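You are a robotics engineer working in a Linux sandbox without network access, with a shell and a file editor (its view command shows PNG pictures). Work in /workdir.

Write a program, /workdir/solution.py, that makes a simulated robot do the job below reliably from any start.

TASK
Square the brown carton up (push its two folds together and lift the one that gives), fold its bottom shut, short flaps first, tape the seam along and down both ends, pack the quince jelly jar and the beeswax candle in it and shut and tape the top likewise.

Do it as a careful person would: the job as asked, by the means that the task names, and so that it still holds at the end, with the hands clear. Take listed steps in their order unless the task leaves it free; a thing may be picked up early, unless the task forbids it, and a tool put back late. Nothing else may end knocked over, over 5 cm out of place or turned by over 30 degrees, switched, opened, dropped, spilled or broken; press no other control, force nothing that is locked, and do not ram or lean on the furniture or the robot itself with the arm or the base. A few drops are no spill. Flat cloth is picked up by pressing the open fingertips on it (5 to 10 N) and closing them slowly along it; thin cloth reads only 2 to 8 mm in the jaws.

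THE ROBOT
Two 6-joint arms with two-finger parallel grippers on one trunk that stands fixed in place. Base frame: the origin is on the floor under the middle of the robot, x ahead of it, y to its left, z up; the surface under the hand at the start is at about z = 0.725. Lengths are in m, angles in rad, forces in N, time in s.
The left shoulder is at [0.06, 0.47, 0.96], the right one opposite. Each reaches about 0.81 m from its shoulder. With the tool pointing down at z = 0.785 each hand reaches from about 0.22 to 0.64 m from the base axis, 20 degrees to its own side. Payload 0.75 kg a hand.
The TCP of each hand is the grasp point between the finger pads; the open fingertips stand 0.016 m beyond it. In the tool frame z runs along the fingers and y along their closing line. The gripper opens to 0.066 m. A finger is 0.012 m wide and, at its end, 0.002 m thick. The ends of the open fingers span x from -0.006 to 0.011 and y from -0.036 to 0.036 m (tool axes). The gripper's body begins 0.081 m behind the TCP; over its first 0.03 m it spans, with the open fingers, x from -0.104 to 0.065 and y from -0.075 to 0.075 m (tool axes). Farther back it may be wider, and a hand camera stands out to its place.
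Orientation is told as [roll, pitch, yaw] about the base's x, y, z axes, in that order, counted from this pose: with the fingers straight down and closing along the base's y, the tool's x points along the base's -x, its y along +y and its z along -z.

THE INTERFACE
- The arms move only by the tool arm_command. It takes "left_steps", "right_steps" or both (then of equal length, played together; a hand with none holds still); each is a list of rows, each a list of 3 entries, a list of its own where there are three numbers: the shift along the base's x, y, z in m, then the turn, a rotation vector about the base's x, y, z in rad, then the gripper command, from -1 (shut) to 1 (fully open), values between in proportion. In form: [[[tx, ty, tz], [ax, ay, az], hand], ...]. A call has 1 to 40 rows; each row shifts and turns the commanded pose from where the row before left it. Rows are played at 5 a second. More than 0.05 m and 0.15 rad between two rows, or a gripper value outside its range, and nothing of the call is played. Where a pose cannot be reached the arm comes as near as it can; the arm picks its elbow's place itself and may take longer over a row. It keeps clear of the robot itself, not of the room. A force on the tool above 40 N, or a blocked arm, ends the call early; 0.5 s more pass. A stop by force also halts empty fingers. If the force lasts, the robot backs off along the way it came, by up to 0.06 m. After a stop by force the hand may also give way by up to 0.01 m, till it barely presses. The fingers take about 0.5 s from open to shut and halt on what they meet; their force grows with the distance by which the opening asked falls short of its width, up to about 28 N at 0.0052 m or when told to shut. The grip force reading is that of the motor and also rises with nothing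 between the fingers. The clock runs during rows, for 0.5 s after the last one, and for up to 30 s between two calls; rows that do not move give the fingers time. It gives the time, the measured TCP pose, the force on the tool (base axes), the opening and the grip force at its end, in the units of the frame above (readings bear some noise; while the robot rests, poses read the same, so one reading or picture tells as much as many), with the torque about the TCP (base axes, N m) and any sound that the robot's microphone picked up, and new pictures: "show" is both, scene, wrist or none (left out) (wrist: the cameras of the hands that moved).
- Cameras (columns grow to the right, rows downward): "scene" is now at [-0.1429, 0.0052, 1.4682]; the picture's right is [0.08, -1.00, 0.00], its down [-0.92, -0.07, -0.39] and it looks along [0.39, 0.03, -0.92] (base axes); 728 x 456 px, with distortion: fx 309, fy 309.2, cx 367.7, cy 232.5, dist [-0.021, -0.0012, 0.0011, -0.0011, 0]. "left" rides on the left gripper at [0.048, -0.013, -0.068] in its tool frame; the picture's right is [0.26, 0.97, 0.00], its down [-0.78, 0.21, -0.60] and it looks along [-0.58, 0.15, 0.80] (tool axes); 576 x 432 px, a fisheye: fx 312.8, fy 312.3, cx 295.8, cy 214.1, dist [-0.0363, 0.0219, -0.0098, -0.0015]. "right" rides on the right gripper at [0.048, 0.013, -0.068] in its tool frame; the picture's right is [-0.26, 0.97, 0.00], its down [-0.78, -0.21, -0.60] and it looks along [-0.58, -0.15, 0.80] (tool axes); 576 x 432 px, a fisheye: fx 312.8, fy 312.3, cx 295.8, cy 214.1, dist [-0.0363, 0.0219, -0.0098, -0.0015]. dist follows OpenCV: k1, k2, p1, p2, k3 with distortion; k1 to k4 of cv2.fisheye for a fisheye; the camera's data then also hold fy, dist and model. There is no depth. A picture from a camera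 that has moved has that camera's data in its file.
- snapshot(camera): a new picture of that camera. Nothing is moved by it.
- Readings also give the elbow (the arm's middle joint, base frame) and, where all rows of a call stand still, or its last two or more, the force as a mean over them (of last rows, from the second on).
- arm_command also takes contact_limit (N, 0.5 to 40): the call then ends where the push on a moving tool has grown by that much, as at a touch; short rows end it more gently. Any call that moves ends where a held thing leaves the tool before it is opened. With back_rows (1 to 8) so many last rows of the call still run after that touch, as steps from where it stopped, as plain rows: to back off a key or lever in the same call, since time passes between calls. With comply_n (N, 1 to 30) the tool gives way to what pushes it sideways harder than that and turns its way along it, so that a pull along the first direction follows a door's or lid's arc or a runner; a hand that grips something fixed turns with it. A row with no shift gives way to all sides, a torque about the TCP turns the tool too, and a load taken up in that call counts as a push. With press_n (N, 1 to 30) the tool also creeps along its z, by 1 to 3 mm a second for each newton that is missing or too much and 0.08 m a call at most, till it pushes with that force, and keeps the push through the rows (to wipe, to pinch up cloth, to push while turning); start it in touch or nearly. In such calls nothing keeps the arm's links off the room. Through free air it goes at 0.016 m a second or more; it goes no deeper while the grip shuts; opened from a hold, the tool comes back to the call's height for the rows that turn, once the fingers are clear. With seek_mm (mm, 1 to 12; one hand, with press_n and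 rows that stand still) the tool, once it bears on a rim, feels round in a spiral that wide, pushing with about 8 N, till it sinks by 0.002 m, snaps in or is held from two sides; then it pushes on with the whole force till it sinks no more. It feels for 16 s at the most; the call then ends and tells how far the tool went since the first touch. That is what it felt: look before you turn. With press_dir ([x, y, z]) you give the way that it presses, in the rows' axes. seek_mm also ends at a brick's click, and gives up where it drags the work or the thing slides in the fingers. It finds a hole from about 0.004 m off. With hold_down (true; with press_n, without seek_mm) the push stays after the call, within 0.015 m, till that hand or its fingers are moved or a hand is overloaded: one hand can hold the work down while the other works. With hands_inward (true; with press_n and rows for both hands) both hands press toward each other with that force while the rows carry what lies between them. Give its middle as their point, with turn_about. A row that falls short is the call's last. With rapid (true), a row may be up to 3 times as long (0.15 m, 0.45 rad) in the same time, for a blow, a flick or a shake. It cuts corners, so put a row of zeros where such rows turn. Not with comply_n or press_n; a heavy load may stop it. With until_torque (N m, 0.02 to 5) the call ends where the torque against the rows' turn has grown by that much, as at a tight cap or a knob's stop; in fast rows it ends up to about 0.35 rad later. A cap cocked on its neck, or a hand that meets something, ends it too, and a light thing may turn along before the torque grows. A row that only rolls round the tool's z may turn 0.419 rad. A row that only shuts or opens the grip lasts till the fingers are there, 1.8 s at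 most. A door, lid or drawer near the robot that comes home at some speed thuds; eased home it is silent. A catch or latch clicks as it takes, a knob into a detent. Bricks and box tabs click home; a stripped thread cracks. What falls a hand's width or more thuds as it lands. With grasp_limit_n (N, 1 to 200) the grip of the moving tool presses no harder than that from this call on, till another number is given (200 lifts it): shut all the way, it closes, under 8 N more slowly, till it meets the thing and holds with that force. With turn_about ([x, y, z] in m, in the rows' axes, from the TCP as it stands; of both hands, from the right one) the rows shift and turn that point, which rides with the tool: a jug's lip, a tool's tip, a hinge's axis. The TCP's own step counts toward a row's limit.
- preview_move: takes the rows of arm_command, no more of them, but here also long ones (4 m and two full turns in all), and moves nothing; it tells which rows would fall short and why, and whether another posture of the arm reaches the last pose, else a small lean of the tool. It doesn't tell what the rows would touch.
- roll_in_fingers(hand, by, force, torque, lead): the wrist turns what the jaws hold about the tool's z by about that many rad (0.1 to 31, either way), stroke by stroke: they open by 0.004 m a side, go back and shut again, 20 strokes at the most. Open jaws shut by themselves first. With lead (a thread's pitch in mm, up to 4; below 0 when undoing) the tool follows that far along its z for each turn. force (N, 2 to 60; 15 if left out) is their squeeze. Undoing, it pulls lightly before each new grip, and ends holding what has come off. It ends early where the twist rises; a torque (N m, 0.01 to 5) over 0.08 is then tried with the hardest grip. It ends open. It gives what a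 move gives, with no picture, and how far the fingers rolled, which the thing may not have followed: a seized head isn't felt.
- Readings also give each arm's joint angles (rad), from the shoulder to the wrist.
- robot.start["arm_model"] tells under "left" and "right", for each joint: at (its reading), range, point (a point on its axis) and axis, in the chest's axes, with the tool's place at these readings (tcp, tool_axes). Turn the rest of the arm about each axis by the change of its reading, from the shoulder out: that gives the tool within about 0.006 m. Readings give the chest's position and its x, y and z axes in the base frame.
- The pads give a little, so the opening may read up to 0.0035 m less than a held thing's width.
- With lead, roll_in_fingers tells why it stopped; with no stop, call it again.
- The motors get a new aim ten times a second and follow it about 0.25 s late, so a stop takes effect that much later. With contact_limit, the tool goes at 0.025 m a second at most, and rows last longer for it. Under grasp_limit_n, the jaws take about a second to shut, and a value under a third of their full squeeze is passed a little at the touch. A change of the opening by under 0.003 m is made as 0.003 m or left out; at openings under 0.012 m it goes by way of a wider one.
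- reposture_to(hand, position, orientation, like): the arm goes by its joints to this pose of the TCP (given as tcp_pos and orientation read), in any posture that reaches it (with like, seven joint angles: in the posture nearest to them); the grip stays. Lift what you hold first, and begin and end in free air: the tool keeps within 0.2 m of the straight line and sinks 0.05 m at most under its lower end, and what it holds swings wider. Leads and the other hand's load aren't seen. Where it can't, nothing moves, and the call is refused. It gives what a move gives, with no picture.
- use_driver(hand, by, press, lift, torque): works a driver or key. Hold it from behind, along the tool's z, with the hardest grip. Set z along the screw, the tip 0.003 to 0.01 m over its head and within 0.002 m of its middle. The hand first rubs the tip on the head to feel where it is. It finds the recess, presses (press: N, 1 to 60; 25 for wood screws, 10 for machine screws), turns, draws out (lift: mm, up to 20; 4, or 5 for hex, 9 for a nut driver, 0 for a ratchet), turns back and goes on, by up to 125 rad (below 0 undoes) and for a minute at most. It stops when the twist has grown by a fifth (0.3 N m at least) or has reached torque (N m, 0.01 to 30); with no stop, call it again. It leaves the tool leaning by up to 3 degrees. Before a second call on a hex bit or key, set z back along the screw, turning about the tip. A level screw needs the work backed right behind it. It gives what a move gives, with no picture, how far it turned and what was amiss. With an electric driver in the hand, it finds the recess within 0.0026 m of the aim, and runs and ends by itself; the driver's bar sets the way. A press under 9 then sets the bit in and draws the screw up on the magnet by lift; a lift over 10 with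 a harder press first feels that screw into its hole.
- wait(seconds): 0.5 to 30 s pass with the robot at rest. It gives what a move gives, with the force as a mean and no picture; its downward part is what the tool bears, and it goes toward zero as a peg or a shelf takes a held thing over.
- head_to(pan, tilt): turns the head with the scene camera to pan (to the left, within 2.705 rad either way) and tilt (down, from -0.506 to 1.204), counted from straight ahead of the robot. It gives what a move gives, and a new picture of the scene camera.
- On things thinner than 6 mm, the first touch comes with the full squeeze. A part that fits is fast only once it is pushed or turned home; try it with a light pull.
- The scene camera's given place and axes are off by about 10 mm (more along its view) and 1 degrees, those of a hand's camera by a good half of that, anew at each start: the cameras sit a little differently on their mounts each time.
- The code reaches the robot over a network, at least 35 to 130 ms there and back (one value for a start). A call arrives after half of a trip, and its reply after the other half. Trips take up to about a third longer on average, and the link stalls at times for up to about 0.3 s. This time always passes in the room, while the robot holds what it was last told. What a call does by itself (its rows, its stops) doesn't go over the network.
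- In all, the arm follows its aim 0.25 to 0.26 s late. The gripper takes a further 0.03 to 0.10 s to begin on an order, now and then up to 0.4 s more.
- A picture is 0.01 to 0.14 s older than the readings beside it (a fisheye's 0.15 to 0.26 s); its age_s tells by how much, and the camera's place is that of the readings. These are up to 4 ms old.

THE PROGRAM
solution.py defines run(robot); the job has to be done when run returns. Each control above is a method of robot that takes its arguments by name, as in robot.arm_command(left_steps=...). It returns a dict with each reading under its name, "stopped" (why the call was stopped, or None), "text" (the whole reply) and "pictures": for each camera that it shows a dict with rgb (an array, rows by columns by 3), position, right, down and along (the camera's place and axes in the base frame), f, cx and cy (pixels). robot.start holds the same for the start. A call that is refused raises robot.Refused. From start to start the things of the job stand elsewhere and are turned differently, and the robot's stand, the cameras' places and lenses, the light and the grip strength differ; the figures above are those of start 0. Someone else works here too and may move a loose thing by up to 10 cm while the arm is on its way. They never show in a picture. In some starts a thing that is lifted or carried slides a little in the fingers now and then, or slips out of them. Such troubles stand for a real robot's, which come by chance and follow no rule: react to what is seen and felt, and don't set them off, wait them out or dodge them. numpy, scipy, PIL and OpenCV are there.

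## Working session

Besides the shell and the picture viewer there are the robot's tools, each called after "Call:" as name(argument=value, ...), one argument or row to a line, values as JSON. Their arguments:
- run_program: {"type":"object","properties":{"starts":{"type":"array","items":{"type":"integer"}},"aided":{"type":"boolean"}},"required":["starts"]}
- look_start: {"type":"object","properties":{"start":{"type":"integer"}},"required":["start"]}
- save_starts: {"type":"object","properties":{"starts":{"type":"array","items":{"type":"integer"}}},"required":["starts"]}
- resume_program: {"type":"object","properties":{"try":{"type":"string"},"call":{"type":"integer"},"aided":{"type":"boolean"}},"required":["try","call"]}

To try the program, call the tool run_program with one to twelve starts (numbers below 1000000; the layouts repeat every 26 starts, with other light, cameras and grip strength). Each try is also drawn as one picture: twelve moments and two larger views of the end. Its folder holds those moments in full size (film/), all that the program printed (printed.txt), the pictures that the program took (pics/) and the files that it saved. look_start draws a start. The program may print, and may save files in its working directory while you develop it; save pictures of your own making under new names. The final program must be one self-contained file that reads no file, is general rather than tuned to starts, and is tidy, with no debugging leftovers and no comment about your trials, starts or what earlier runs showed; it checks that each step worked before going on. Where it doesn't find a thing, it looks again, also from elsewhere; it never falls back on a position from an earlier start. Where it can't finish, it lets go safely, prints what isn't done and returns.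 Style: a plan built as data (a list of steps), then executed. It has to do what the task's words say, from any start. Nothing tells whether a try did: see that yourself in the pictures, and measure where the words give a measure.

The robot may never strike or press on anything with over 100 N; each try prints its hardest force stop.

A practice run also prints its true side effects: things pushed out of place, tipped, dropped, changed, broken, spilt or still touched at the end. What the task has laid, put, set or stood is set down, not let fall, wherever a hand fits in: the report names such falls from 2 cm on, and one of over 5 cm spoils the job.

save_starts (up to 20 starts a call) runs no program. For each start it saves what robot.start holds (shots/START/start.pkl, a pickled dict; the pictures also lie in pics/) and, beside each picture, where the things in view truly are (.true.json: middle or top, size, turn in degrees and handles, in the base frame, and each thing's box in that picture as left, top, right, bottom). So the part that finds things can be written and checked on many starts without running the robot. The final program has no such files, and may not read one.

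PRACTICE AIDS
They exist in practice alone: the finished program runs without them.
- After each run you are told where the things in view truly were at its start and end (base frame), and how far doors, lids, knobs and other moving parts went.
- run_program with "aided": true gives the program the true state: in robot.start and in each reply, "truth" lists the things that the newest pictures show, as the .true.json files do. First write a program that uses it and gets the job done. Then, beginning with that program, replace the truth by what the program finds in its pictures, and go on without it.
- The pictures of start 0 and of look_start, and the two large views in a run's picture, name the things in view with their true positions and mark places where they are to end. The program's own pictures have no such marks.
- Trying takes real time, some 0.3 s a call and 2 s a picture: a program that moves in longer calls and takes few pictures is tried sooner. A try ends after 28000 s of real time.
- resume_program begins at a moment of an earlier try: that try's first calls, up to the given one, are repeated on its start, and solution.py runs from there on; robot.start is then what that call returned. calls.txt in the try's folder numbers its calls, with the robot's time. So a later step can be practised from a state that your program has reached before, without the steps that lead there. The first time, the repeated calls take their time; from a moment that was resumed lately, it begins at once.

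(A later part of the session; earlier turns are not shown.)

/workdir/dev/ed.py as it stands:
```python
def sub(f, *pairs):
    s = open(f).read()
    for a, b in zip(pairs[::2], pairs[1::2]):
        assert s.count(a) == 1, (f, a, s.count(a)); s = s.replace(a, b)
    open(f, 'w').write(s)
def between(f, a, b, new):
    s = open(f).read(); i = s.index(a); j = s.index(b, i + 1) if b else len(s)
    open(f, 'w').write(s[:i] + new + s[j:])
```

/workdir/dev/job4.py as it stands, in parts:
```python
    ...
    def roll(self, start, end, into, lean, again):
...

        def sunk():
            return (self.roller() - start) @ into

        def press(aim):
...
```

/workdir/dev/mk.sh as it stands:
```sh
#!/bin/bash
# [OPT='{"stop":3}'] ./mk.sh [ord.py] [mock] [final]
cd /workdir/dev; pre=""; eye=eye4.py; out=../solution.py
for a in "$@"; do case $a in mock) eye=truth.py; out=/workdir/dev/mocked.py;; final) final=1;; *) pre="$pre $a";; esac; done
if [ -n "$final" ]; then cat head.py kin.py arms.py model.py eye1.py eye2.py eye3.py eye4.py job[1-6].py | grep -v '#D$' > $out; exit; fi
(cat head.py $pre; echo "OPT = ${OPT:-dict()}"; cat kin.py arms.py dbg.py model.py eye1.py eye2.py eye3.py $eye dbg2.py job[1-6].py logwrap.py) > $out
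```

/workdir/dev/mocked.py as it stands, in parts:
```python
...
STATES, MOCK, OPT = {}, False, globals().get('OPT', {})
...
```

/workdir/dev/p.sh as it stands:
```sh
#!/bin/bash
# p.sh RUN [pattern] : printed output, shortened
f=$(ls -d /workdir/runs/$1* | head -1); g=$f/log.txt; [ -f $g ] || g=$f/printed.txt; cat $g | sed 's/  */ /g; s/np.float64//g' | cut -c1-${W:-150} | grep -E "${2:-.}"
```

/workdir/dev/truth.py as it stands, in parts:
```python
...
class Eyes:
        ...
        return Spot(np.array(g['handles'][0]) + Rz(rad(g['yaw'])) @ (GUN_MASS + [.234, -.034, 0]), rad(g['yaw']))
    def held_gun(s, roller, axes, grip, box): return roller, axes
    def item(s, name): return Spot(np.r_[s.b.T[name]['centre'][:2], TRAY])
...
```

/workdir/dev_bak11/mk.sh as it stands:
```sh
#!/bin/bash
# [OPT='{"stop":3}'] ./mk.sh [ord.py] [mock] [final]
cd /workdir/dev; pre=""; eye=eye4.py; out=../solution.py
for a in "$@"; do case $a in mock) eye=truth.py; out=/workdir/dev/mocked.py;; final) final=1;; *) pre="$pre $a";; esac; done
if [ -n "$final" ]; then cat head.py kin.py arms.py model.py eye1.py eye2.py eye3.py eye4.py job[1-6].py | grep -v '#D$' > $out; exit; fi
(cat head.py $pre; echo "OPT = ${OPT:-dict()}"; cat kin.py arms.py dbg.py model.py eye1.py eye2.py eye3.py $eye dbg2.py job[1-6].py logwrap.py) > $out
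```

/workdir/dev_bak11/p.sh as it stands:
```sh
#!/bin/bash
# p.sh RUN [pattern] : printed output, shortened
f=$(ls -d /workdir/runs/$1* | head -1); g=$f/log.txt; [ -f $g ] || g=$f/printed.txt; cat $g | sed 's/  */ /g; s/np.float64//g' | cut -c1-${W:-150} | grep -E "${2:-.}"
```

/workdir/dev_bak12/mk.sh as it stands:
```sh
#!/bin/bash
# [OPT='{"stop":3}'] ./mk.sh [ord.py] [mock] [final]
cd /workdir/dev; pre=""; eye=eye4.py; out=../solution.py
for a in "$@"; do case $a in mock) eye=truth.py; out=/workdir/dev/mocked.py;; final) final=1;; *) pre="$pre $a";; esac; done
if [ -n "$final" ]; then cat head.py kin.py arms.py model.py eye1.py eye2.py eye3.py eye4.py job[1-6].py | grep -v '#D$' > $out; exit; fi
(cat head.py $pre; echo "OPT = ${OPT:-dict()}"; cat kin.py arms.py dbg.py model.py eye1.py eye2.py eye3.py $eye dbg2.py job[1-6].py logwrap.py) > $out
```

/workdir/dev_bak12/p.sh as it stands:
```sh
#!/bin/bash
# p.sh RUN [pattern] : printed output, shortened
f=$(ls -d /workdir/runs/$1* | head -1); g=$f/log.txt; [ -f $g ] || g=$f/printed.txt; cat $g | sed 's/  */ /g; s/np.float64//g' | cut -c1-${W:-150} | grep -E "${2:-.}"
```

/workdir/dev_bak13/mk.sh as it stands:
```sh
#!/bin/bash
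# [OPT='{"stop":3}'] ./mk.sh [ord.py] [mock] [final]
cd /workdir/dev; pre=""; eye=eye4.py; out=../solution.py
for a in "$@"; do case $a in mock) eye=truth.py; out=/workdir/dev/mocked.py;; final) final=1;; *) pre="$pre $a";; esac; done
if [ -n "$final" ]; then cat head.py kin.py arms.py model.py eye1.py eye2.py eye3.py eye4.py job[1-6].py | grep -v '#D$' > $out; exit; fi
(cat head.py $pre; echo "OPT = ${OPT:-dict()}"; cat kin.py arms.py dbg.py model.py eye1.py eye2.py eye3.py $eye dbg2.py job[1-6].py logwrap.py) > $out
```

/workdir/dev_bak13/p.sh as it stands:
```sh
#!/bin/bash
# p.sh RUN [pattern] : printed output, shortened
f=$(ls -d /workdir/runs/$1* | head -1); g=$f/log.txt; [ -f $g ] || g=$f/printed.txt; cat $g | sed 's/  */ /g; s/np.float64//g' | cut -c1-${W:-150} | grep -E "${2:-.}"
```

```bash
cd /workdir/dev; python3 - <<'EOF'
from ed import *
sub('job4.py', '''        def sunk():
''', '''        def sunk():
            if MOCK: return 0  #D
''')
sub('truth.py', "def held_gun(s, roller, axes, grip, box)", "def held_gun(s, roller, axes, *a)")
EOF
W=200 ./p.sh 089_start17 '^sounds'; python3 tt.py 089_start17 800 840 | cut -c1-150; python3 tt.py 089_start17 415 440 | cut -c1-150; ./mk.sh mock; NEAR=.008 python3 mock.py ../shots/7 | grep -E '##|!!|Setback|Done|Not' | cut -c1-150 | head -20
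```

```text
sounds rrrrrrrrrrrrrrrrrrrrrrrs
sounds rrrrrrrrrrrrrrrrrrrrrrrsrsrrrrrrrrrrrrrrrrrrrrrsrs
801.3 al -138 sd-29 z  38 lean-12 roll -2 tw -5 jaw  0 pry  3 sw 38 Fu -0.4 Fz -0.1 op 21.8 L 12 box 429 -47 -36  
803.7 al -126 sd -8 z  17 lean-10 roll -2 tw  3 jaw -1 pry  3 sw 38 Fu -0.5 Fz -0.9 op 21.8 L  9 box 429 -47 -36  
808.3 al -129 sd -9 z -41 lean -9 roll -0 tw  4 jaw -2 pry  2 sw 37 Fu -0.4 Fz  0.8 op 21.8 L 11 box 429 -47 -36  
811.2 al -115 sd -2 z -51 lean -8 roll  0 tw  4 jaw -2 pry  1 sw 39 Fu  3.7 Fz -7.0 op 21.8 L 12 box 429 -47 -36 rip 
812.2 al -115 sd -0 z -51 lean -7 roll  1 tw  3 jaw -1 pry  0 sw 39 Fu  4.0 Fz -8.8 op 21.8 L 11 box 429 -47 -36  
813.2 al -113 sd  2 z -51 lean -7 roll  1 tw  1 jaw  1 pry  0 sw 39 Fu  4.5 Fz -9.5 op 21.8 L 12 box 429 -47 -36  
814.6 al -114 sd  2 z -45 lean -7 roll  2 tw  5 jaw -0 pry -2 sw 40 Fu  4.1 Fz-10.8 op 22.1 L 10 box 429 -47 -36 snap, rip 
815.9 al -115 sd  1 z -40 lean -7 roll  1 tw  5 jaw  0 pry -2 sw 41 Fu  3.9 Fz -9.7 op 22.1 L 12 box 429 -47 -36  
817.1 al -114 sd  3 z -33 lean -7 roll  1 tw  2 jaw  3 pry -2 sw 41 Fu  4.4 Fz -9.6 op 22.1 L 11 box 429 -47 -36 rip 
818.3 al -115 sd  0 z -26 lean -7 roll  1 tw  5 jaw -0 pry -2 sw 41 Fu  4.7 Fz-11.4 op 22.1 L 12 box 429 -47 -36  
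819.4 al -114 sd  0 z -16 lean -7 roll  2 tw  5 jaw -1 pry -2 sw 41 Fu  4.8 Fz-11.5 op 22.1 L 12 box 429 -47 -36 rip 
820.7 al -114 sd  1 z  -9 lean -7 roll  2 tw  5 jaw -1 pry -2 sw 41 Fu  5.3 Fz-11.6 op 22.1 L 12 box 429 -47 -36  
821.7 al -113 sd  5 z  -2 lean -7 roll  2 tw  3 jaw  1 pry -2 sw 41 Fu  5.0 Fz-11.3 op 22.1 L 12 box 429 -47 -36  
823.2 al -124 sd  4 z   2 lean-10 roll  3 tw  3 jaw  1 pry  0 sw 41 Fu -0.7 Fz -0.5 op 21.8 L 13 box 429 -47 -36  
824.2 al -120 sd  5 z  23 lean-10 roll  2 tw  4 jaw -0 pry  0 sw 42 Fu  0.1 Fz -0.7 op 21.8 L 11 box 429 -47 -36  
826.4 al  -90 sd  5 z  23 lean 10 roll  2 tw  3 jaw  2 pry  1 sw 41 Fu  0.1 Fz  3.0 op 21.6 L 11 box 429 -47 -36  
831.5 al  -96 sd -4 z  14 lean 12 roll -0 tw  3 jaw  1 pry  2 sw 39 Fu  0.3 Fz 13.6 op 21.8 L  8 box 429 -47 -36 rip 
833.8 al  -95 sd -9 z  13 lean 13 roll -0 tw  5 jaw -1 pry  2 sw 38 Fu  0.5 Fz  7.8 op 21.8 L  9 box 429 -47 -36  
835.0 al  -91 sd-10 z  14 lean 14 roll -0 tw  6 jaw -2 pry  2 sw 38 Fu  1.0 Fz  9.0 op 21.8 L  9 box 429 -47 -36  
836.2 al  -81 sd -7 z  14 lean 14 roll -0 tw  2 jaw  2 pry  2 sw 38 Fu  1.7 Fz  8.6 op 21.8 L 10 box 429 -47 -36  
837.3 al  -72 sd -5 z  14 lean 13 roll -0 tw  3 jaw  1 pry  2 sw 38 Fu  1.2 Fz  9.7 op 21.8 L 10 box 429 -47 -36 rip 
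838.5 al  -63 sd -5 z  14 lean 14 roll -0 tw  2 jaw  2 pry  2 sw 38 Fu  1.5 Fz  9.5 op 21.8 L  9 box 429 -47 -36  
839.7 al  -57 sd -7 z  14 lean 14 roll -0 tw  5 jaw -1 pry  2 sw 38 Fu  1.1 Fz  9.1 op 21.8 L 10 box 429 -47 -36 rip 
415.3 al  117 sd -8 z  -6 lean 51 roll  1 tw -3 jaw -0 pry  9 sw 42 Fu -4.0 Fz -4.5 op 22.8 L 18 box 397 -61 -36 rip 
416.2 al  118 sd -8 z -11 lean 52 roll  1 tw -3 jaw  1 pry  9 sw 42 Fu -3.9 Fz -3.2 op 22.8 L 17 box 397 -61 -36  
417.5 al  118 sd -9 z -18 lean 52 roll  1 tw -3 jaw  1 pry  9 sw 42 Fu -4.9 Fz -3.3 op 22.8 L 17 box 397 -61 -36  
418.7 al  118 sd-12 z -26 lean 52 roll  0 tw -3 jaw  1 pry  9 sw 41 Fu -5.5 Fz -3.5 op 22.8 L 18 box 397 -61 -36 rip 
419.9 al  118 sd-12 z -36 lean 52 roll  0 tw -4 jaw  1 pry  9 sw 41 Fu -5.0 Fz -3.6 op 22.8 L 17 box 397 -61 -36  
421.0 al  117 sd-11 z -41 lean 52 roll  0 tw -4 jaw  1 pry  9 sw 41 Fu -5.0 Fz -2.9 op 22.8 L 17 box 397 -61 -36 rip 
422.2 al  118 sd-12 z -51 lean 52 roll  0 tw -4 jaw  1 pry  9 sw 41 Fu -4.6 Fz -3.2 op 22.8 L 18 box 397 -61 -36  
423.2 al  118 sd-13 z -56 lean 52 roll  0 tw -4 jaw  1 pry  9 sw 41 Fu -5.6 Fz -3.9 op 22.8 L 17 box 397 -61 -36  
424.7 al  132 sd-12 z -48 lean 53 roll  1 tw -3 jaw  1 pry  8 sw 42 Fu  1.2 Fz -0.2 op 22.8 L 17 box 397 -61 -36  
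429.5 al  174 sd-11 z  40 lean 22 roll -0 tw -4 jaw  2 pry  9 sw 42 Fu  0.1 Fz -0.6 op 22.4 L 18 box 397 -61 -36 snap 
432.1 al  149 sd-144 z  51 lean  9 roll  0 tw -2 jaw -0 pry  9 sw 42 Fu -0.4 Fz  1.8 op 22.3 L 19 box 397 -61 -36  
   ## near tape_seam:1496 {'left-box': -0.027}
   ## near tape_seam:1497 {'left-travel': -0.009}
   ## near tape_near_end:1511 {'left-box': -0.001}
   ## near tape_near_end:1523 {'left-box': -0.001}
   ## near lay_gun:1379 {'gun-table': -0.001}
   ## near set_grip:281 {'gun-table': 0.003}
   ## near swivel_gun:1338 {'gun-board': 0.0, 'gun-table': -0.132}
   ## near hold_shut:1283 {'left-board': 0.002}
   ## near tape_seam:1496 {'left-board': -0.0, 'left-box': -0.021}
   ## near tape_seam:1497 {'left-travel': -0.005}
   ## near tape_near_end:1511 {'left-box': -0.002}
   ## near press:1430 {'gun-box': 0.007}
   ## near press:1430 {'gun-box': 0.007}
   ## near press:1430 {'gun-box': 0.007}
   ## near press:1430 {'gun-box': 0.006}
   ## near tape_near_end:1523 {'left-box': 0.001}
   ## near lay_gun:1379 {'gun-table': -0.0}
   ## near set_grip:281 {'gun-table': 0.003}
   ## near swivel_gun:1338 {'gun-board': 0.001, 'gun-table': -0.131}
Done.
```

```bash
cd /workdir/dev; rm -rf ../runs/087_*/pics ../runs/088_*/pics ../runs/090_*/pics; ./mk.sh; python3 -c "import ast;ast.parse(open('../solution.py').read())"; rm -rf ../dev_bak14; cp -r ../dev ../dev_bak14
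```

```text
(no output)
```

Call:
run_program(
  starts=[21,22,4,5],
  aided=true,
)

```text
start 21: the program ran to its end; ended at 850 s after 510 calls; force stops 4, the hardest at 51 N; side effects: none; picture: runs/091_start21/film.png
truly, at the start (base frame, m): brown carton middle [0.367, 0.03, 0.727], turned -122.0 degrees; quince jelly jar middle [0.422, 0.282, 0.763], turned -94.0 degrees; brown carton inside top [0.33, 0.053, 0.793], turned -122.0 degrees; beeswax candle middle [0.332, 0.288, 0.76], turned -4.0 degrees; gift tray middle [0.377, 0.285, 0.732], turned -94.0 degrees; brown carton back wall middle [0.298, -0.08, 0.735], turned to 178.0 degrees (shut 90.0, open 0.0); brown carton back top flap middle [0.369, -0.125, 0.735], turned to 0.0 degrees (shut 90.0, open 0.0); brown carton left wall middle [0.386, 0.059, 0.733], turned to 2.0 degrees (shut 90.0, open 0.0); brown carton front top flap middle [0.438, -0.015, 0.727], turned to 0.0 degrees (shut 90.0, open 0.0); brown carton left top flap middle [0.454, 0.017, 0.733], turned to 0.0 degrees (shut 90.0, open 0.0); brown carton back bottom flap middle [0.227, -0.035, 0.735], turned to 0.0 degrees (shut 90.0, open 0.0); brown carton front bottom flap middle [0.297, 0.074, 0.727], turned to 0.0 degrees (shut 90.0, open 0.0); brown carton left bottom flap middle [0.319, 0.102, 0.733], turned to 0.0 degrees (shut 90.0, open 0.0); green tape gun middle [0.353, -0.284, 0.754], turned -17.0 degrees; carton leaflet middle [0.745, -0.01, 0.858], turned -101.0 degrees
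truly, at the end (base frame, m): brown carton middle [0.421, 0.044, 0.841], turned -98.0 degrees; quince jelly jar middle [0.418, 0.285, 0.763], turned -95.0 degrees; brown carton inside top [0.487, 0.034, 0.886], turned -98.0 degrees; beeswax candle middle [0.332, 0.288, 0.76], turned -4.0 degrees; green tape gun middle [0.359, -0.312, 0.754], turned -17.0 degrees; gift tray middle [0.377, 0.285, 0.732], turned -94.0 degrees; brown carton left wall middle [0.502, 0.133, 0.841], turned to 88.3 degrees (shut 90.0, open 0.0); brown carton left bottom flap middle [0.497, 0.101, 0.881], turned to 102.1 degrees (shut 90.0, open 0.0); brown carton left top flap middle [0.503, 0.134, 0.761], turned to -1.0 degrees (shut 90.0, open 0.0); brown carton right wall middle [0.472, -0.068, 0.841], turned to 88.3 degrees (shut 90.0, open 0.0); brown carton front bottom flap middle [0.454, 0.039, 0.891], turned to 90.8 degrees (shut 90.0, open 0.0); brown carton right bottom flap middle [0.478, -0.036, 0.881], turned to 102.4 degrees (shut 90.0, open 0.0); brown carton right top flap middle [0.473, -0.068, 0.761], turned to 1.0 degrees (shut 90.0, open 0.0); brown carton back bottom flap middle [0.52, 0.026, 0.893], turned to 87.3 degrees (shut 90.0, open 0.0); brown carton front top flap middle [0.417, 0.045, 0.758], turned to -8.7 degrees (shut 90.0, open 0.0)
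truly, parts that move: brown carton back wall turns from 90 (shut) to 0 (open) degrees: 178 at the start, 48.6 to 178 on the way, 91.7 at the end; brown carton back top flap turns from 90 (shut) to 0 (open) degrees: 0 at the start, -7.7 to 20.2 on the way, 6.9 at the end; brown carton left wall turns from 90 (shut) to 0 (open) degrees: 2 at the start, 2 to 131.4 on the way, 88.3 at the end; brown carton front top flap turns from 90 (shut) to 0 (open) degrees: 0 at the start, -21.6 to 17 on the way, -8.7 at the end; brown carton left top flap turns from 90 (shut) to 0 (open) degrees: 0 at the start, -1 to 0 on the way, -1 at the end; brown carton back bottom flap turns from 90 (shut) to 0 (open) degrees: 0 at the start, 0 to 90.8 on the way, 87.3 at the end; brown carton front bottom flap turns from 90 (shut) to 0 (open) degrees: 0 at the start, 0 to 90.8 on the way, 90.8 at the end; brown carton left bottom flap turns from 90 (shut) to 0 (open) degrees: 0 at the start, 0 to 172 on the way, 102.1 at the end
>> try 0.0015 0.007 82.0
Setback (lay it on its side): out of reach
Setback (lay it on its side): stopped in row 4 (left hand): the force on the tool passed its limit at 44 N (the readings are from after the stop); the commanded
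Setback (lay it on its side): stopped in row 3 (left hand): the force on the tool passed its limit at 45 N (the readings are from after the stop) (hand on the o
Setback (lay it on its side): stopped in row 3 (left hand): the force on the tool passed its limit at 45 N (the readings are from after the stop) (hand on the o
Setback (lay it on its side): stopped in row 3 (left hand): the force on the tool passed its limit at 51 N (the readings are from after the stop) (hand on the o
Not done: lay it on its side; stand it on its bottom; pack the quince jelly jar; pack the beeswax candle; fold the short top flaps; keep the carton in reach; fo

start 22: the program ran to its end; ended at 1092 s after 645 calls; force stops 0; side effects: none; picture: runs/091_start22/film.png
truly, at the start (base frame, m): brown carton middle [0.356, 0.07, 0.727], turned -69.0 degrees; quince jelly jar middle [0.429, 0.315, 0.763], turned -89.0 degrees; brown carton inside top [0.315, 0.054, 0.793], turned -69.0 degrees; beeswax candle middle [0.339, 0.314, 0.76], turned 1.0 degrees; brown carton back wall middle [0.403, -0.051, 0.735], turned to 178.0 degrees (shut 90.0, open 0.0); brown carton back bottom flap middle [0.324, -0.081, 0.735], turned to 0.0 degrees (shut 90.0, open 0.0); brown carton front bottom flap middle [0.278, 0.04, 0.727], turned to 0.0 degrees (shut 90.0, open 0.0); brown carton left wall middle [0.344, 0.103, 0.733], turned to 2.0 degrees (shut 90.0, open 0.0); brown carton back top flap middle [0.481, -0.021, 0.735], turned to 0.0 degrees (shut 90.0, open 0.0); brown carton left bottom flap middle [0.269, 0.074, 0.733], turned to 0.0 degrees (shut 90.0, open 0.0); brown carton front top flap middle [0.435, 0.1, 0.727], turned to 0.0 degrees (shut 90.0, open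 0.0); brown carton left top flap middle [0.418, 0.131, 0.733], turned to 0.0 degrees (shut 90.0, open 0.0); green tape gun middle [0.378, -0.259, 0.754], turned -9.0 degrees; gift tray middle [0.384, 0.315, 0.732], turned -89.0 degrees; carton leaflet middle [0.713, 0.028, 0.858], turned -95.0 degrees
truly, at the end (base frame, m): brown carton middle [0.462, 0.006, 0.777], turned -36.0 degrees; quince jelly jar middle [0.445, -0.024, 0.762], turned -29.0 degrees; beeswax candle middle [0.409, -0.071, 0.759], turned 63.0 degrees; green tape gun middle [0.381, -0.261, 0.754], turned -4.0 degrees; gift tray middle [0.384, 0.315, 0.732], turned -89.0 degrees; brown carton back wall middle [0.388, -0.105, 0.777], turned to 93.0 degrees (shut 90.0, open 0.0); brown carton back top flap middle [0.408, -0.079, 0.828], turned to 90.7 degrees (shut 90.0, open 0.0); brown carton right top flap middle [0.48, -0.092, 0.816], turned to 103.6 degrees (shut 90.0, open 0.0); brown carton right wall middle [0.507, -0.11, 0.777], turned to 87.0 degrees (shut 90.0, open 0.0); brown carton right bottom flap middle [0.48, -0.092, 0.737], turned to 100.6 degrees (shut 90.0, open 0.0); brown carton back bottom flap middle [0.408, -0.079, 0.727], turned to 90.3 degrees (shut 90.0, open 0.0); brown carton front top flap middle [0.442, -0.021, 0.828], turned to 90.8 degrees (shut 90.0, open 0.0)
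truly, parts that move: brown carton back wall turns from 90 (shut) to 0 (open) degrees: 178 at the start, 57.3 to 178 on the way, 93 at the end; brown carton back bottom flap turns from 90 (shut) to 0 (open) degrees: 0 at the start, -1.5 to 91 on the way, 90.3 at the end; brown carton front bottom flap turns from 90 (shut) to 0 (open) degrees: 0 at the start, -1.5 to 91.1 on the way, 90.2 at the end; brown carton left wall turns from 90 (shut) to 0 (open) degrees: 2 at the start, 2 to 122.7 on the way, 87 at the end; brown carton back top flap turns from 90 (shut) to 0 (open) degrees: 0 at the start, -0.9 to 90.8 on the way, 90.7 at the end; brown carton left bottom flap turns from 90 (shut) to 0 (open) degrees: 0 at the start, 0 to 172 on the way, 100.5 at the end; brown carton front top flap turns from 90 (shut) to 0 (open) degrees: 0 at the start, -4.6 to 90.8 on the way, 90.8 at the end; brown carton left top flap turns from 90 (shut) to 0 (open) degrees: 0 at the start, 0 to 172 on the way, 104.1 at the end
>> try 0.0015 0.007 69.0
Setback (take the tape gun): stopped in row 8 (right hand): the held thing left the tool; the commanded pose is now the measured one
Setback (pack the beeswax candle): stopped in row 6 (left hand): the held thing left the tool; the commanded pose is now the measured one
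Done.

start 4: the program ran to its end; ended at 983 s after 592 calls; force stops 0; side effects: none; picture: runs/091_start4/film.png
truly, at the start (base frame, m): brown carton middle [0.389, 0.033, 0.727], turned -124.0 degrees; quince jelly jar middle [0.434, 0.303, 0.763], turned -93.0 degrees; brown carton inside top [0.352, 0.058, 0.793], turned -124.0 degrees; beeswax candle middle [0.344, 0.308, 0.76], turned -3.0 degrees; brown carton back wall middle [0.315, -0.074, 0.735], turned to 178.0 degrees (shut 90.0, open 0.0); brown carton left wall middle [0.409, 0.062, 0.733], turned to 2.0 degrees (shut 90.0, open 0.0); brown carton back bottom flap middle [0.246, -0.027, 0.735], turned to 0.0 degrees (shut 90.0, open 0.0); brown carton back top flap middle [0.384, -0.122, 0.735], turned to 0.0 degrees (shut 90.0, open 0.0); brown carton front bottom flap middle [0.32, 0.08, 0.727], turned to 0.0 degrees (shut 90.0, open 0.0); brown carton front top flap middle [0.458, -0.015, 0.727], turned to 0.0 degrees (shut 90.0, open 0.0); brown carton left bottom flap middle [0.343, 0.107, 0.733], turned to 0.0 degrees (shut 90.0, open 0.0); brown carton left top flap middle [0.474, 0.017, 0.733], turned to 0.0 degrees (shut 90.0, open 0.0); gift tray middle [0.389, 0.306, 0.732], turned -93.0 degrees; green tape gun middle [0.381, -0.32, 0.754], turned 25.0 degrees; carton leaflet middle [0.741, -0.002, 0.858], turned -86.0 degrees
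truly, at the end (base frame, m): brown carton middle [0.467, 0.007, 0.777], turned -36.0 degrees; quince jelly jar middle [0.448, -0.02, 0.761], turned -39.0 degrees; beeswax candle middle [0.413, -0.07, 0.759], turned 51.0 degrees; green tape gun middle [0.384, -0.318, 0.754], turned 0.0 degrees; gift tray middle [0.389, 0.306, 0.732], turned -93.0 degrees; brown carton back wall middle [0.394, -0.105, 0.777], turned to 93.0 degrees (shut 90.0, open 0.0); brown carton back top flap middle [0.413, -0.078, 0.828], turned to 90.4 degrees (shut 90.0, open 0.0); brown carton right top flap middle [0.486, -0.091, 0.817], turned to 103.0 degrees (shut 90.0, open 0.0); brown carton right wall middle [0.513, -0.109, 0.777], turned to 87.0 degrees (shut 90.0, open 0.0); brown carton back bottom flap middle [0.413, -0.078, 0.727], turned to 90.2 degrees (shut 90.0, open 0.0); brown carton right bottom flap middle [0.485, -0.091, 0.737], turned to 100.8 degrees (shut 90.0, open 0.0); brown carton front top flap middle [0.447, -0.02, 0.828], turned to 90.7 degrees (shut 90.0, open 0.0); brown carton left top flap middle [0.375, -0.007, 0.817], turned to 103.2 degrees (shut 90.0, open 0.0)
truly, parts that move: brown carton back wall turns from 90 (shut) to 0 (open) degrees: 178 at the start, 55.1 to 178 on the way, 93 at the end; brown carton left wall turns from 90 (shut) to 0 (open) degrees: 2 at the start, 2 to 124.9 on the way, 87 at the end; brown carton back bottom flap turns from 90 (shut) to 0 (open) degrees: 0 at the start, 0 to 90.9 on the way, 90.2 at the end; brown carton back top flap turns from 90 (shut) to 0 (open) degrees: 0 at the start, -2.8 to 90.8 on the way, 90.4 at the end; brown carton front bottom flap turns from 90 (shut) to 0 (open) degrees: 0 at the start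, 0 to 90.9 on the way, 90 at the end; brown carton front top flap turns from 90 (shut) to 0 (open) degrees: 0 at the start, -1.3 to 90.8 on the way, 90.7 at the end; brown carton left bottom flap turns from 90 (shut) to 0 (open) degrees: 0 at the start, -0.7 to 172 on the way, 100.7 at the end; brown carton left top flap turns from 90 (shut) to 0 (open) degrees: 0 at the start, -0.5 to 172 on the way, 103.2 at the end
>> try 0.0015 0.007 73.0
Done.

start 5: the program ran to its end; ended at 941 s after 588 calls; force stops 0; side effects: none; picture: runs/091_start5/film.png
truly, at the start (base frame, m): brown carton middle [0.341, 0.059, 0.727], turned -75.0 degrees; quince jelly jar middle [0.444, 0.301, 0.763], turned -76.0 degrees; brown carton inside top [0.298, 0.047, 0.793], turned -75.0 degrees; beeswax candle middle [0.356, 0.28, 0.76], turned 14.0 degrees; brown carton back wall middle [0.375, -0.066, 0.735], turned to 178.0 degrees (shut 90.0, open 0.0); brown carton back bottom flap middle [0.294, -0.088, 0.735], turned to 0.0 degrees (shut 90.0, open 0.0); brown carton back top flap middle [0.456, -0.045, 0.735], turned to 0.0 degrees (shut 90.0, open 0.0); brown carton left wall middle [0.332, 0.093, 0.733], turned to 2.0 degrees (shut 90.0, open 0.0); brown carton front bottom flap middle [0.26, 0.037, 0.727], turned to 0.0 degrees (shut 90.0, open 0.0); brown carton left bottom flap middle [0.255, 0.072, 0.733], turned to 0.0 degrees (shut 90.0, open 0.0); brown carton front top flap middle [0.422, 0.081, 0.727], turned to 0.0 degrees (shut 90.0, open 0.0); brown carton left top flap middle [0.409, 0.114, 0.733], turned to 0.0 degrees (shut 90.0, open 0.0); gift tray middle [0.4, 0.29, 0.732], turned -76.0 degrees; green tape gun middle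 [0.357, -0.372, 0.754], turned -1.0 degrees
truly, at the end (base frame, m): brown carton middle [0.464, 0.008, 0.777], turned -36.0 degrees; quince jelly jar middle [0.442, -0.026, 0.762], turned -22.0 degrees; beeswax candle middle [0.411, -0.079, 0.759], turned 65.0 degrees; green tape gun middle [0.36, -0.379, 0.754], turned -2.0 degrees; gift tray middle [0.4, 0.291, 0.732], turned -76.0 degrees; brown carton back wall middle [0.391, -0.104, 0.777], turned to 93.0 degrees (shut 90.0, open 0.0); brown carton back top flap middle [0.411, -0.077, 0.828], turned to 90.6 degrees (shut 90.0, open 0.0); brown carton right top flap middle [0.483, -0.09, 0.817], turned to 102.6 degrees (shut 90.0, open 0.0); brown carton right wall middle [0.51, -0.108, 0.777], turned to 87.0 degrees (shut 90.0, open 0.0); brown carton back bottom flap middle [0.411, -0.077, 0.727], turned to 90.4 degrees (shut 90.0, open 0.0); brown carton right bottom flap middle [0.483, -0.09, 0.736], turned to 100.1 degrees (shut 90.0, open 0.0); brown carton front top flap middle [0.445, -0.019, 0.828], turned to 90.7 degrees (shut 90.0, open 0.0); brown carton left top flap middle [0.372, -0.006, 0.817], turned to 102.6 degrees (shut 90.0, open 0.0)
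truly, parts that move: brown carton back wall turns from 90 (shut) to 0 (open) degrees: 178 at the start, 59.1 to 178 on the way, 93 at the end; brown carton back bottom flap turns from 90 (shut) to 0 (open) degrees: 0 at the start, -1.5 to 91.2 on the way, 90.4 at the end; brown carton back top flap turns from 90 (shut) to 0 (open) degrees: 0 at the start, -2.8 to 90.8 on the way, 90.6 at the end; brown carton left wall turns from 90 (shut) to 0 (open) degrees: 2 at the start, 2 to 120.9 on the way, 87 at the end; brown carton front bottom flap turns from 90 (shut) to 0 (open) degrees: 0 at the start, -1.5 to 91.2 on the way, 90.1 at the end; brown carton left bottom flap turns from 90 (shut) to 0 (open) degrees: 0 at the start, -0.6 to 172 on the way, 99.9 at the end; brown carton front top flap turns from 90 (shut) to 0 (open) degrees: 0 at the start, -4.6 to 90.7 on the way, 90.7 at the end; brown carton left top flap turns from 90 (shut) to 0 (open) degrees: 0 at the start, -1.4 to 172 on the way, 102.6 at the end
>> try 0.0015 0.007 65.0
Done.
```

```bash
cd /workdir/dev; W=150 ./p.sh 091_start21 | awk '/STEP 14/{f=1} f{print}' | grep -v TRUE | head -75
```

```text
==== STEP 14 straighten t 522.6
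 stayed? 4 mm q 1.30
 STOP stopped in row 4 (right hand): the force on the tool changed by as much as was asked; the commanded pose now l
clamped 26 21 l t 536.9 p [ 0.306 -0.009 0.898] e [ 7. 2. -3.] [-0. -0. 1.] F [-0.5, -3.2, 0.1] op 0.066
clamped 26 21 r t 536.9 p [ 0.458 -0.129 0.91 ] e [-1. 6. 8.] [ 1. -0. 1.] F [1.6, -6.9, 11.4] op 0.0655
carried 8 l t 540.5 p [0.34 0.029 0.935] e [ 2. -3. 1.] [-1. -0. -0.] F [1.3, -2.7, -0.9] op 0.066
carried 8 r t 540.5 p [ 0.437 -0.107 0.93 ] e [-20. 26. -4.] [-0. 1. 3.] F [3.8, 2.7, 0.0] op 0.066
carried 2 l t 542.9 p [0.381 0.054 0.934] e [ -9. -11. 0.] [-1. 1. -1.] F [2.3, -2.8, -0.6] op 0.066
carried 2 r t 542.9 p [ 0.43 -0.093 0.931] e [-18. 23. -3.] [-0. 0. 3.] F [2.6, 1.7, 0.1] op 0.066
carried -7 l t 545.2 p [0.423 0.069 0.935] e [-18. -20. 1.] [-1. 2. -3.] F [-2.8, 1.5, -1.1] op 0.066
carried -7 r t 545.2 p [ 0.427 -0.068 0.935] e [-14. 21. 1.] [-1. -1. 2.] F [-2.3, -1.5, -0.1] op 0.066
set l t 547.0 p [0.426 0.066 0.901] e [-15. -17. 1.] [-1. 1. -2.] F [0.0, 0.7, 0.9] op 0.0658
set r t 547.0 p [ 0.434 -0.06 0.93 ] e [-7. 23. 30.] [ 2. -3. 2.] F [-2.7, -3.7, 22.2] op 0.0653
 seen carton inverted [ 0.389 -0.072] yaw -42 angle 90 [108. 92. 93.] q 1.91 err [ 2. -2. -0. 1.]
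==== STEP 15 lay_down t 557.3
 stayed? 3 mm q 1.93
 !!! left hand out of reach, approached as far as the arm can: row 3 (row 3: the arm would meet the robot's body; short by 0.009 m and 0.017 rad)
Setback (lay it on its side): out of reach
 at t 565.3 lay_down:1651 clasp:1615 place:251 move:231 demand:308 demand:95
 seen carton inverted [ 0.388 -0.07 ] yaw -42 angle 88 [106. 87. 91.] q 1.96 err [ 1. -1. -0. -0.]
==== STEP 14 straighten t 576.8
 stayed? 3 mm q 1.38
 STOP stopped in row 6 (right hand): the force on the tool changed by as much as was asked; the commanded pose now l
clamped 21 15 l t 592.2 p [ 0.317 -0.012 0.899] e [ 6. 0. -3.] [-0. -1. 1.] F [-0.5, -3.8, -0.1] op 0.066
clamped 21 15 r t 592.2 p [ 0.453 -0.132 0.91 ] e [-2. 9. 8.] [ 1. -0. 1.] F [1.5, -5.1, 9.7] op 0.0655
 STOP stopped in row 3 (left hand): the force on the tool changed by as much as was asked; the commanded pose now li
clamped 13 12 l t 595.0 p [ 0.318 -0.014 0.899] e [ 1. 4. -3.] [0. 0. 0.] F [-7.4, 10.5, -1.3] op 0.066
clamped 13 12 r t 595.0 p [ 0.448 -0.129 0.91 ] e [-0. 6. 8.] [ 1. -0. 0.] F [4.4, -4.9, 14.9] op 0.0656
carried 6 l t 598.6 p [0.352 0.018 0.932] e [ 1. -2. -1.] [-1. 0. -0.] F [-0.3, -1.5, -1.1] op 0.066
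carried 6 r t 598.6 p [ 0.442 -0.117 0.929] e [-7. 10. -5.] [-1. 1. 1.] F [5.7, -1.3, -0.4] op 0.066
carried 4 l t 601.3 p [0.394 0.049 0.932] e [-3. -3. -2.] [-1. 1. -1.] F [-0.1, 2.8, -0.9] op 0.066
carried 4 r t 601.3 p [ 0.443 -0.103 0.929] e [-1. 3. -4.] [-1. 0. -0.] F [5.7, -3.4, -2.4] op 0.066
carried 3 l t 603.5 p [0.437 0.076 0.932] e [-5. -4. -2.] [-0. 2. -1.] F [-2.6, 9.6, -0.1] op 0.066
carried 3 r t 603.5 p [ 0.446 -0.082 0.932] e [ 4. -2. -2.] [-1. -0. -0.] F [-2.4, -10.5, -0.2] op 0.066
set l t 605.3 p [0.443 0.078 0.906] e [ 2. -1. 6.] [-1. 1. -1.] F [0.0, 6.8, 5.7] op 0.066
set r t 605.3 p [ 0.45 -0.082 0.907] e [ 9. -4. 7.] [-0. -1. -2.] F [2.0, -8.5, 7.4] op 0.066
 seen carton inverted [ 0.467 -0.012] yaw -89 angle 89 [105. 85. 91.] q 2.07 err [ 2. -0. -0. 0.]
==== STEP 15 lay_down t 615.2
 stayed? 1 mm q 2.00
 STOP stopped in row 14 (left hand): the force on the tool changed by as much as was asked (hand on the other arm); 
clamped -14 -15 l t 629.1 p [0.393 0.047 0.831] e [-4. -2. -2.] [ 1. 0. -0.] F [-0.9, 5.8, -2.4] op 0.0644
clamped -14 -15 r t 629.1 p [ 0.398 -0.075 0.832] e [-1. 0. -2.] [-0. -0. 0.] F [1.9, -6.3, -2.1] op 0.0639
carried -28 l t 633.6 p [0.383 0.038 0.918] e [-15. -16. 2.] [-0. -0. -2.] F [-1.1, 4.1, -1.9] op 0.066
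carried -28 r t 633.6 p [ 0.388 -0.059 0.917] e [-11. 12. 1.] [ 1. -0. 2.] F [1.9, -3.1, -1.8] op 0.066
carried -27 l t 636.7 p [0.408 0.041 0.933] e [ -8. -10. 4.] [-0. -0. -1.] F [-3.1, 10.1, 2.2] op 0.066
carried -27 r t 636.7 p [ 0.413 -0.056 0.926] e [-4. 4. -3.] [-0. -0. -0.] F [-1.9, -9.9, -3.2] op 0.066
carried -32 l t 639.7 p [0.447 0.042 0.933] e [-0. -8. 41.] [-2. -2. 3.] F [-6.9, 14.3, 27.8] op 0.0651
carried -32 r t 639.7 p [ 0.448 -0.045 0.91 ] e [ 1. 5. 17.] [ 2. -1. -1.] F [-2.4, -11.0, 13.6] op 0.0655
 STOP stopped in row 4 (left hand): the force on the tool passed its limit at 44 N (the readings are from after the 
Setback (lay it on its side): stopped in row 4 (left hand): the force on the tool passed its limit at 44 N (the readings are from after the stop); the
 at t 641.0 lay_down:1651 clasp:1633 move:231 demand:308 demand:95
 seen carton inverted [0.501 0.025] yaw -98 angle 89 [103. 85. 92.] q 2.11 err [ 1. -1. -0. 0.]
==== STEP 14 straighten t 650.2
 stayed? 1 mm q 2.19
 STOP stopped in row 2 (right hand): the force on the tool changed by as much as was asked; the commanded pose now l
clamped 28 14 l t 661.4 p [0.499 0.112 0.909] e [ -7. -16. 8.] [-1. -1. -1.] F [2.6, 0.7, 4.9] op 0.0656
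clamped 28 14 r t 661.4 p [ 0.472 -0.064 0.908] e [-7. 12. 6.] [ 1. -1. 1.] F [2.8, -0.1, 3.0] op 0.0658
 STOP stopped in row 3 (right hand): the force on the tool changed by as much as was asked; the commanded pose now l
clamped 8 5 l t 664.2 p [0.503 0.106 0.909] e [-1. -3. 7.] [-1. -1. -0.] F [-3.4, 9.9, 5.4] op 0.066
clamped 8 5 r t 664.2 p [ 0.476 -0.053 0.907] e [-5. 3. 6.] [ 0. -0. 0.] F [-5.1, -11.9, 3.8] op 0.066
carried 4 l t 667.4 p [0.481 0.097 0.929] e [-3. -4. -5.] [ 0. 0. -0.] F [4.2, 2.8, -0.4] op 0.066
carried 4 r t 667.4 p [ 0.463 -0.061 0.929] e [-6. 4. -5.] [-0. 0. 0.] F [3.3, -2.2, -0.4] op 0.066
carried 4 l t 668.8 p [0.464 0.09 0.929] e [ 1. 2. -5.] [1. 0. 0.] F [4.6, 3.9, -0.9] op 0.066
carried 4 r t 668.8 p [ 0.451 -0.068 0.928] e [-5. 2. -5.] [-0. 1. 1.] F [1.6, -3.7, -0.5] op 0.066
carried 3 l t 670.3 p [0.443 0.081 0.93 ] e [ 1. 2. -4.] [1. 0. 0.] F [4.1, 4.0, -1.1] op 0.066
carried 3 r t 670.3 p [ 0.437 -0.077 0.93 ] e [-5. 2. -4.] [-0. 0. 0.] F [2.7, -4.7, -0.9] op 0.066
set l t 672.2 p [0.445 0.083 0.907] e [4. 4. 7.] [ 0. -0. 1.] F [-0.4, 12.5, 8.8] op 0.066
set r t 672.2 p [ 0.441 -0.077 0.908] e [-1. 2. 9.] [ 1. -0. -0.] F [0.7, -8.6, 8.6] op 0.066
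 seen carton inverted [ 0.452 -0.002] yaw -89 angle 89 [99. 84. 91.] q 2.03 err [ 1. -1. -1. 1.]
==== STEP 15 lay_down t 682.0
 stayed? 0 mm q 1.98
 STOP stopped in row 14 (left hand): the force on the tool changed by as much as was asked (hand on the other arm); 
clamped -14 -15 l t 696.2 p [0.38 0.059 0.832] e [-2. 0. -2.] [ 0. -0. -0.] F [1.5, 5.5, -3.1] op 0.0643
clamped -14 -15 r t 696.2 p [ 0.382 -0.064 0.833] e [-3. 2. -0.] [-0. -0. 1.] F [0.6, -6.6, -1.7] op 0.0644
carried -28 l t 700.8 p [0.374 0.046 0.917] e [-13. -14. 1.] [-0. -0. -2.] F [-0.1, 3.0, -1.6] op 0.066
```

View /workdir/runs/091_start21/film.png

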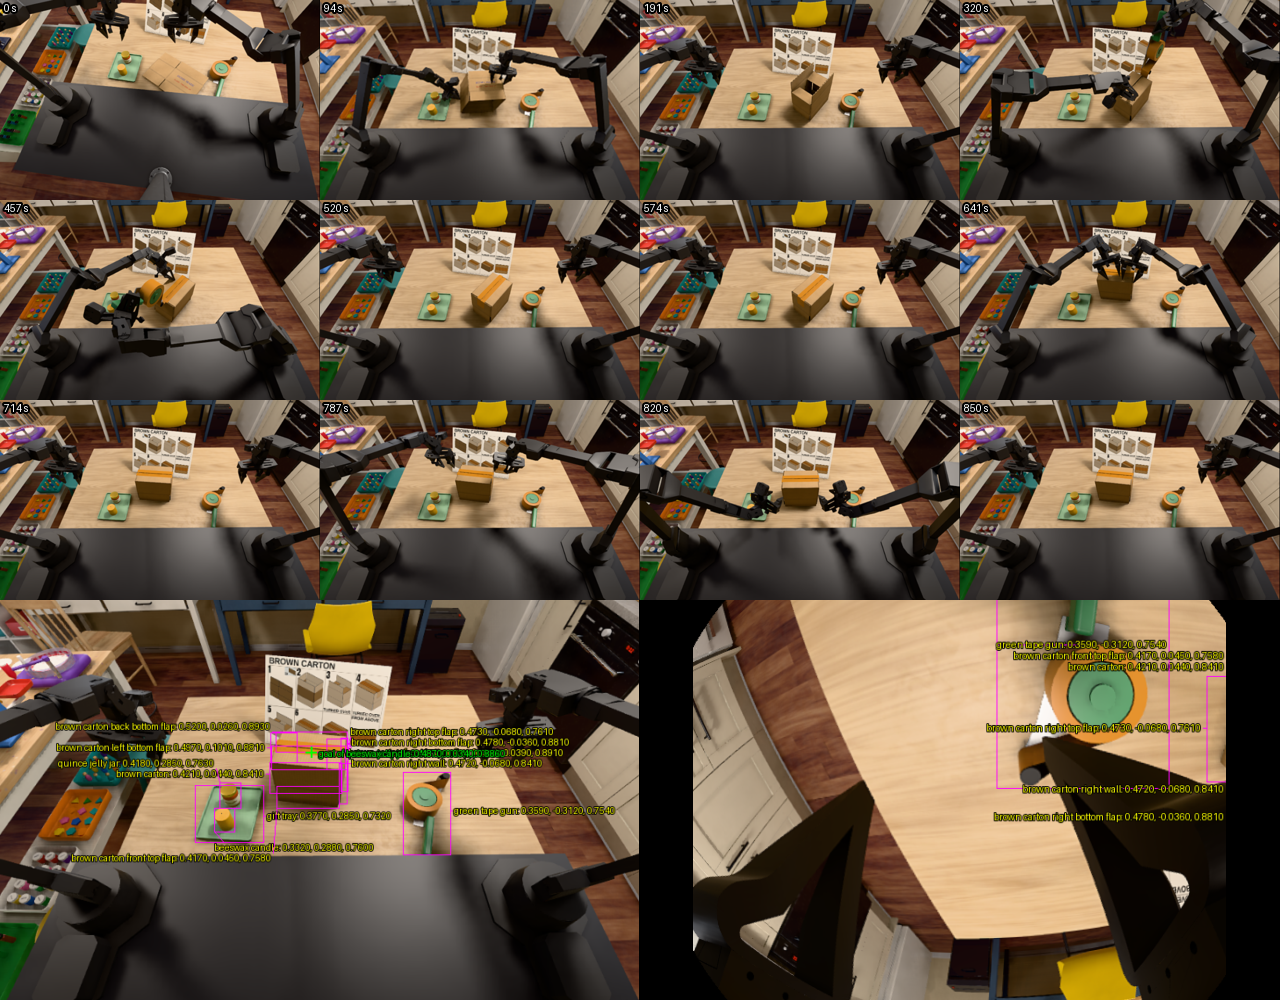

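```bash
cd /workdir/dev; cat res.py; for r in 091_start22 091_start4 091_start5 089_start17 087_start2 087_start9; do echo $r $(W=150 ./p.sh $r 'STEP 14|STEP 15|STEP 16|^(clamped|carried) .* l t' | awk '/STEP 14/{f=1} /STEP 16/{f=0} f' | sed -E 's/ l t.*//; s/==== STEP [0-9]+ //; s/ t [0-9.]+//'); done; python3 res.py 091_start21 15 2; OPT='{"stop":16,"setbacks":0,"pre":"show0=job.arms.show\ndef sh(tag,*h,a=job.arms,s=show0):\n s(tag,*h)\n if tag[:4] in (\"clam\",\"carr\"): [a.snap(c,False) for c in (\"scene\",\"left\",\"right\")]\njob.arms.show=sh"}' ./mk.sh ord.py
```

```text
"""python3 res.py RUN [INDEX|cCALL] -> ord.py with the state before that step (its first time); without, lists the steps"""
import sys, pickle, glob
run = glob.glob('/workdir/runs/' + sys.argv[1] + '*')[0]
calls = [(int(l.split()[0]), float(l.split()[1]), l.split()[3]) for l in open(run + '/calls.txt') if l.split()[0].isdigit()]
S = pickle.load(open(run + '/states.pkl', 'rb'))
def call_at(t): return min((c for c in calls if c[2] == 'wait'), key=lambda c: abs(c[1] - t))[0]
if len(sys.argv) < 3:
    print([(v['index'], v['before'], t, call_at(t)) for t, v in S.items() if 'before' in v]); sys.exit()
if sys.argv[2][0] == 'c': n = int(sys.argv[2][1:]); t = [c[1] for c in calls if c[0] == n][0]; k = min(S, key=lambda x: abs(x - t))
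else: k = [t for t, v in S.items() if 'before' in v and v['index'] == int(sys.argv[2])][int(sys.argv[3]) if len(sys.argv) > 3 else 0]; n = call_at(k)
print('try', run.split('/')[-1], 'call', n, 't', k); open('/workdir/dev/ord.py', 'w').write('RESUME = %r\n' % pickle.dumps(S[k]))
091_start22 straighten clamped 23 13 clamped 9 7 carried 7 carried 6 carried 5 lay_down clamped 22 22 carried 12 carried 5 carried 2
091_start4 straighten clamped 3 2 carried 1 carried 1 carried 1 lay_down clamped -0 -1 carried -2 carried 2 carried 1
091_start5 straighten clamped 25 5 clamped 0 -1 carried -1 carried -0 carried -1 lay_down clamped -8 -8 carried -5 carried 0 carried 2
089_start17 straighten clamped 23 4 clamped 4 3 carried 3 carried 2 carried 2 lay_down clamped -1 -2 carried 1 carried 2 carried 3
087_start2 stand pack
087_start9 stand pack
try 091_start21 call 414 t 682.0
```

```bash
cd /workdir/dev; cat ../runs/0{86,87,89,91}_*/log.txt | grep '^clamped' | sed -E 's/ +/ /g; s/ t [0-9.]+ p \[[^]]*\] e \[[^]]*\] \[[^]]*\]//; s/ op.*//' | paste - - | sed -E 's/clamped [-0-9 ]+ r//' | cut -c8-90 | head -50
```

```text
 3 2 l F [-3.7, -0.8, 0.1]	 F [5.2, -4.3, -1.3]
 -1 -1 l F [0.7, 3.0, -2.4]	 F [2.7, -4.2, -3.4]
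 25 4 l F [-1.2, 2.0, -0.3]	 F [-2.3, -1.2, -1.6]
 4 2 l F [-9.3, 9.8, -0.5]	 F [13.4, -0.1, 0.2]
 -10 -10 l F [1.0, 5.2, -0.5]	 F [1.0, -4.0, -1.6]
 28 9 l F [1.2, -3.0, -0.1]	 F [-3.1, -2.3, 1.6]
 6 2 l F [-8.3, 11.7, 3.3]	 F [8.2, -3.2, 4.0]
 -3 -3 l F [0.9, 3.4, -3.2]	 F [0.6, -4.3, -3.0]
 23 4 l F [2.2, -3.0, 0.5]	 F [3.5, 2.2, -0.8]
 4 3 l F [-9.1, 9.9, -0.3]	 F [11.1, -1.7, -0.1]
 -1 -2 l F [0.0, 5.6, 2.0]	 F [2.3, -5.1, -2.1]
 21 13 l F [-1.0, -1.9, -0.2]	 F [3.6, -2.5, 9.3]
 5 2 l F [-9.1, 9.7, 0.1]	 F [8.8, -3.0, 6.3]
 24 19 l F [-0.2, -1.4, -0.7]	 F [5.7, -3.9, 14.8]
 25 11 l F [-2.5, -0.8, -2.3]	 F [-0.3, -3.7, 3.2]
 11 4 l F [-6.7, 7.4, 1.5]	 F [10.0, 0.7, 0.0]
 27 16 l F [0.0, -3.4, -0.4]	 F [-1.0, -4.4, 5.6]
 15 8 l F [-5.1, 6.5, -1.3]	 F [6.9, 0.1, 6.8]
 6 7 l F [-3.9, -1.8, -0.3]	 F [2.5, -6.2, 4.7]
 22 22 l F [0.6, 4.3, -2.4]	 F [1.9, -5.0, -2.1]
 26 21 l F [-0.5, -3.2, 0.1]	 F [1.6, -6.9, 11.4]
 21 15 l F [-0.5, -3.8, -0.1]	 F [1.5, -5.1, 9.7]
 13 12 l F [-7.4, 10.5, -1.3]	 F [4.4, -4.9, 14.9]
 -14 -15 l F [-0.9, 5.8, -2.4]	 F [1.9, -6.3, -2.1]
 28 14 l F [2.6, 0.7, 4.9]	 F [2.8, -0.1, 3.0]
 8 5 l F [-3.4, 9.9, 5.4]	 F [-5.1, -11.9, 3.8]
 -14 -15 l F [1.5, 5.5, -3.1]	 F [0.6, -6.6, -1.7]
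 27 11 l F [2.6, 0.2, 4.9]	 F [3.8, 0.3, 2.2]
 7 5 l F [-1.5, 11.0, 5.0]	 F [-6.1, -14.3, 5.7]
 -14 -15 l F [1.4, 5.0, -3.3]	 F [2.7, -4.9, -2.3]
 28 10 l F [1.8, 0.4, 3.3]	 F [0.9, 0.3, 2.0]
 7 5 l F [-1.6, 10.4, 5.0]	 F [-5.2, -13.5, 5.3]
 -14 -15 l F [0.7, 4.7, -2.4]	 F [1.1, -4.7, -3.1]
 23 13 l F [-0.3, -4.2, -0.9]	 F [-0.8, -4.0, 4.2]
 9 7 l F [-9.4, 10.4, 1.3]	 F [10.0, -2.2, 4.5]
 22 22 l F [0.4, 5.9, 0.5]	 F [2.0, -4.6, -3.0]
 3 2 l F [-4.5, -1.6, 0.5]	 F [4.4, -5.7, -0.8]
 -0 -1 l F [1.6, 4.3, -3.3]	 F [0.6, -4.1, -2.9]
 25 5 l F [2.9, -4.2, -0.5]	 F [0.3, -0.6, -1.2]
 0 -1 l F [-7.5, 6.2, 0.0]	 F [9.7, -1.2, 0.8]
 -8 -8 l F [-0.2, 6.5, -1.0]	 F [2.0, -4.9, -1.5]
```

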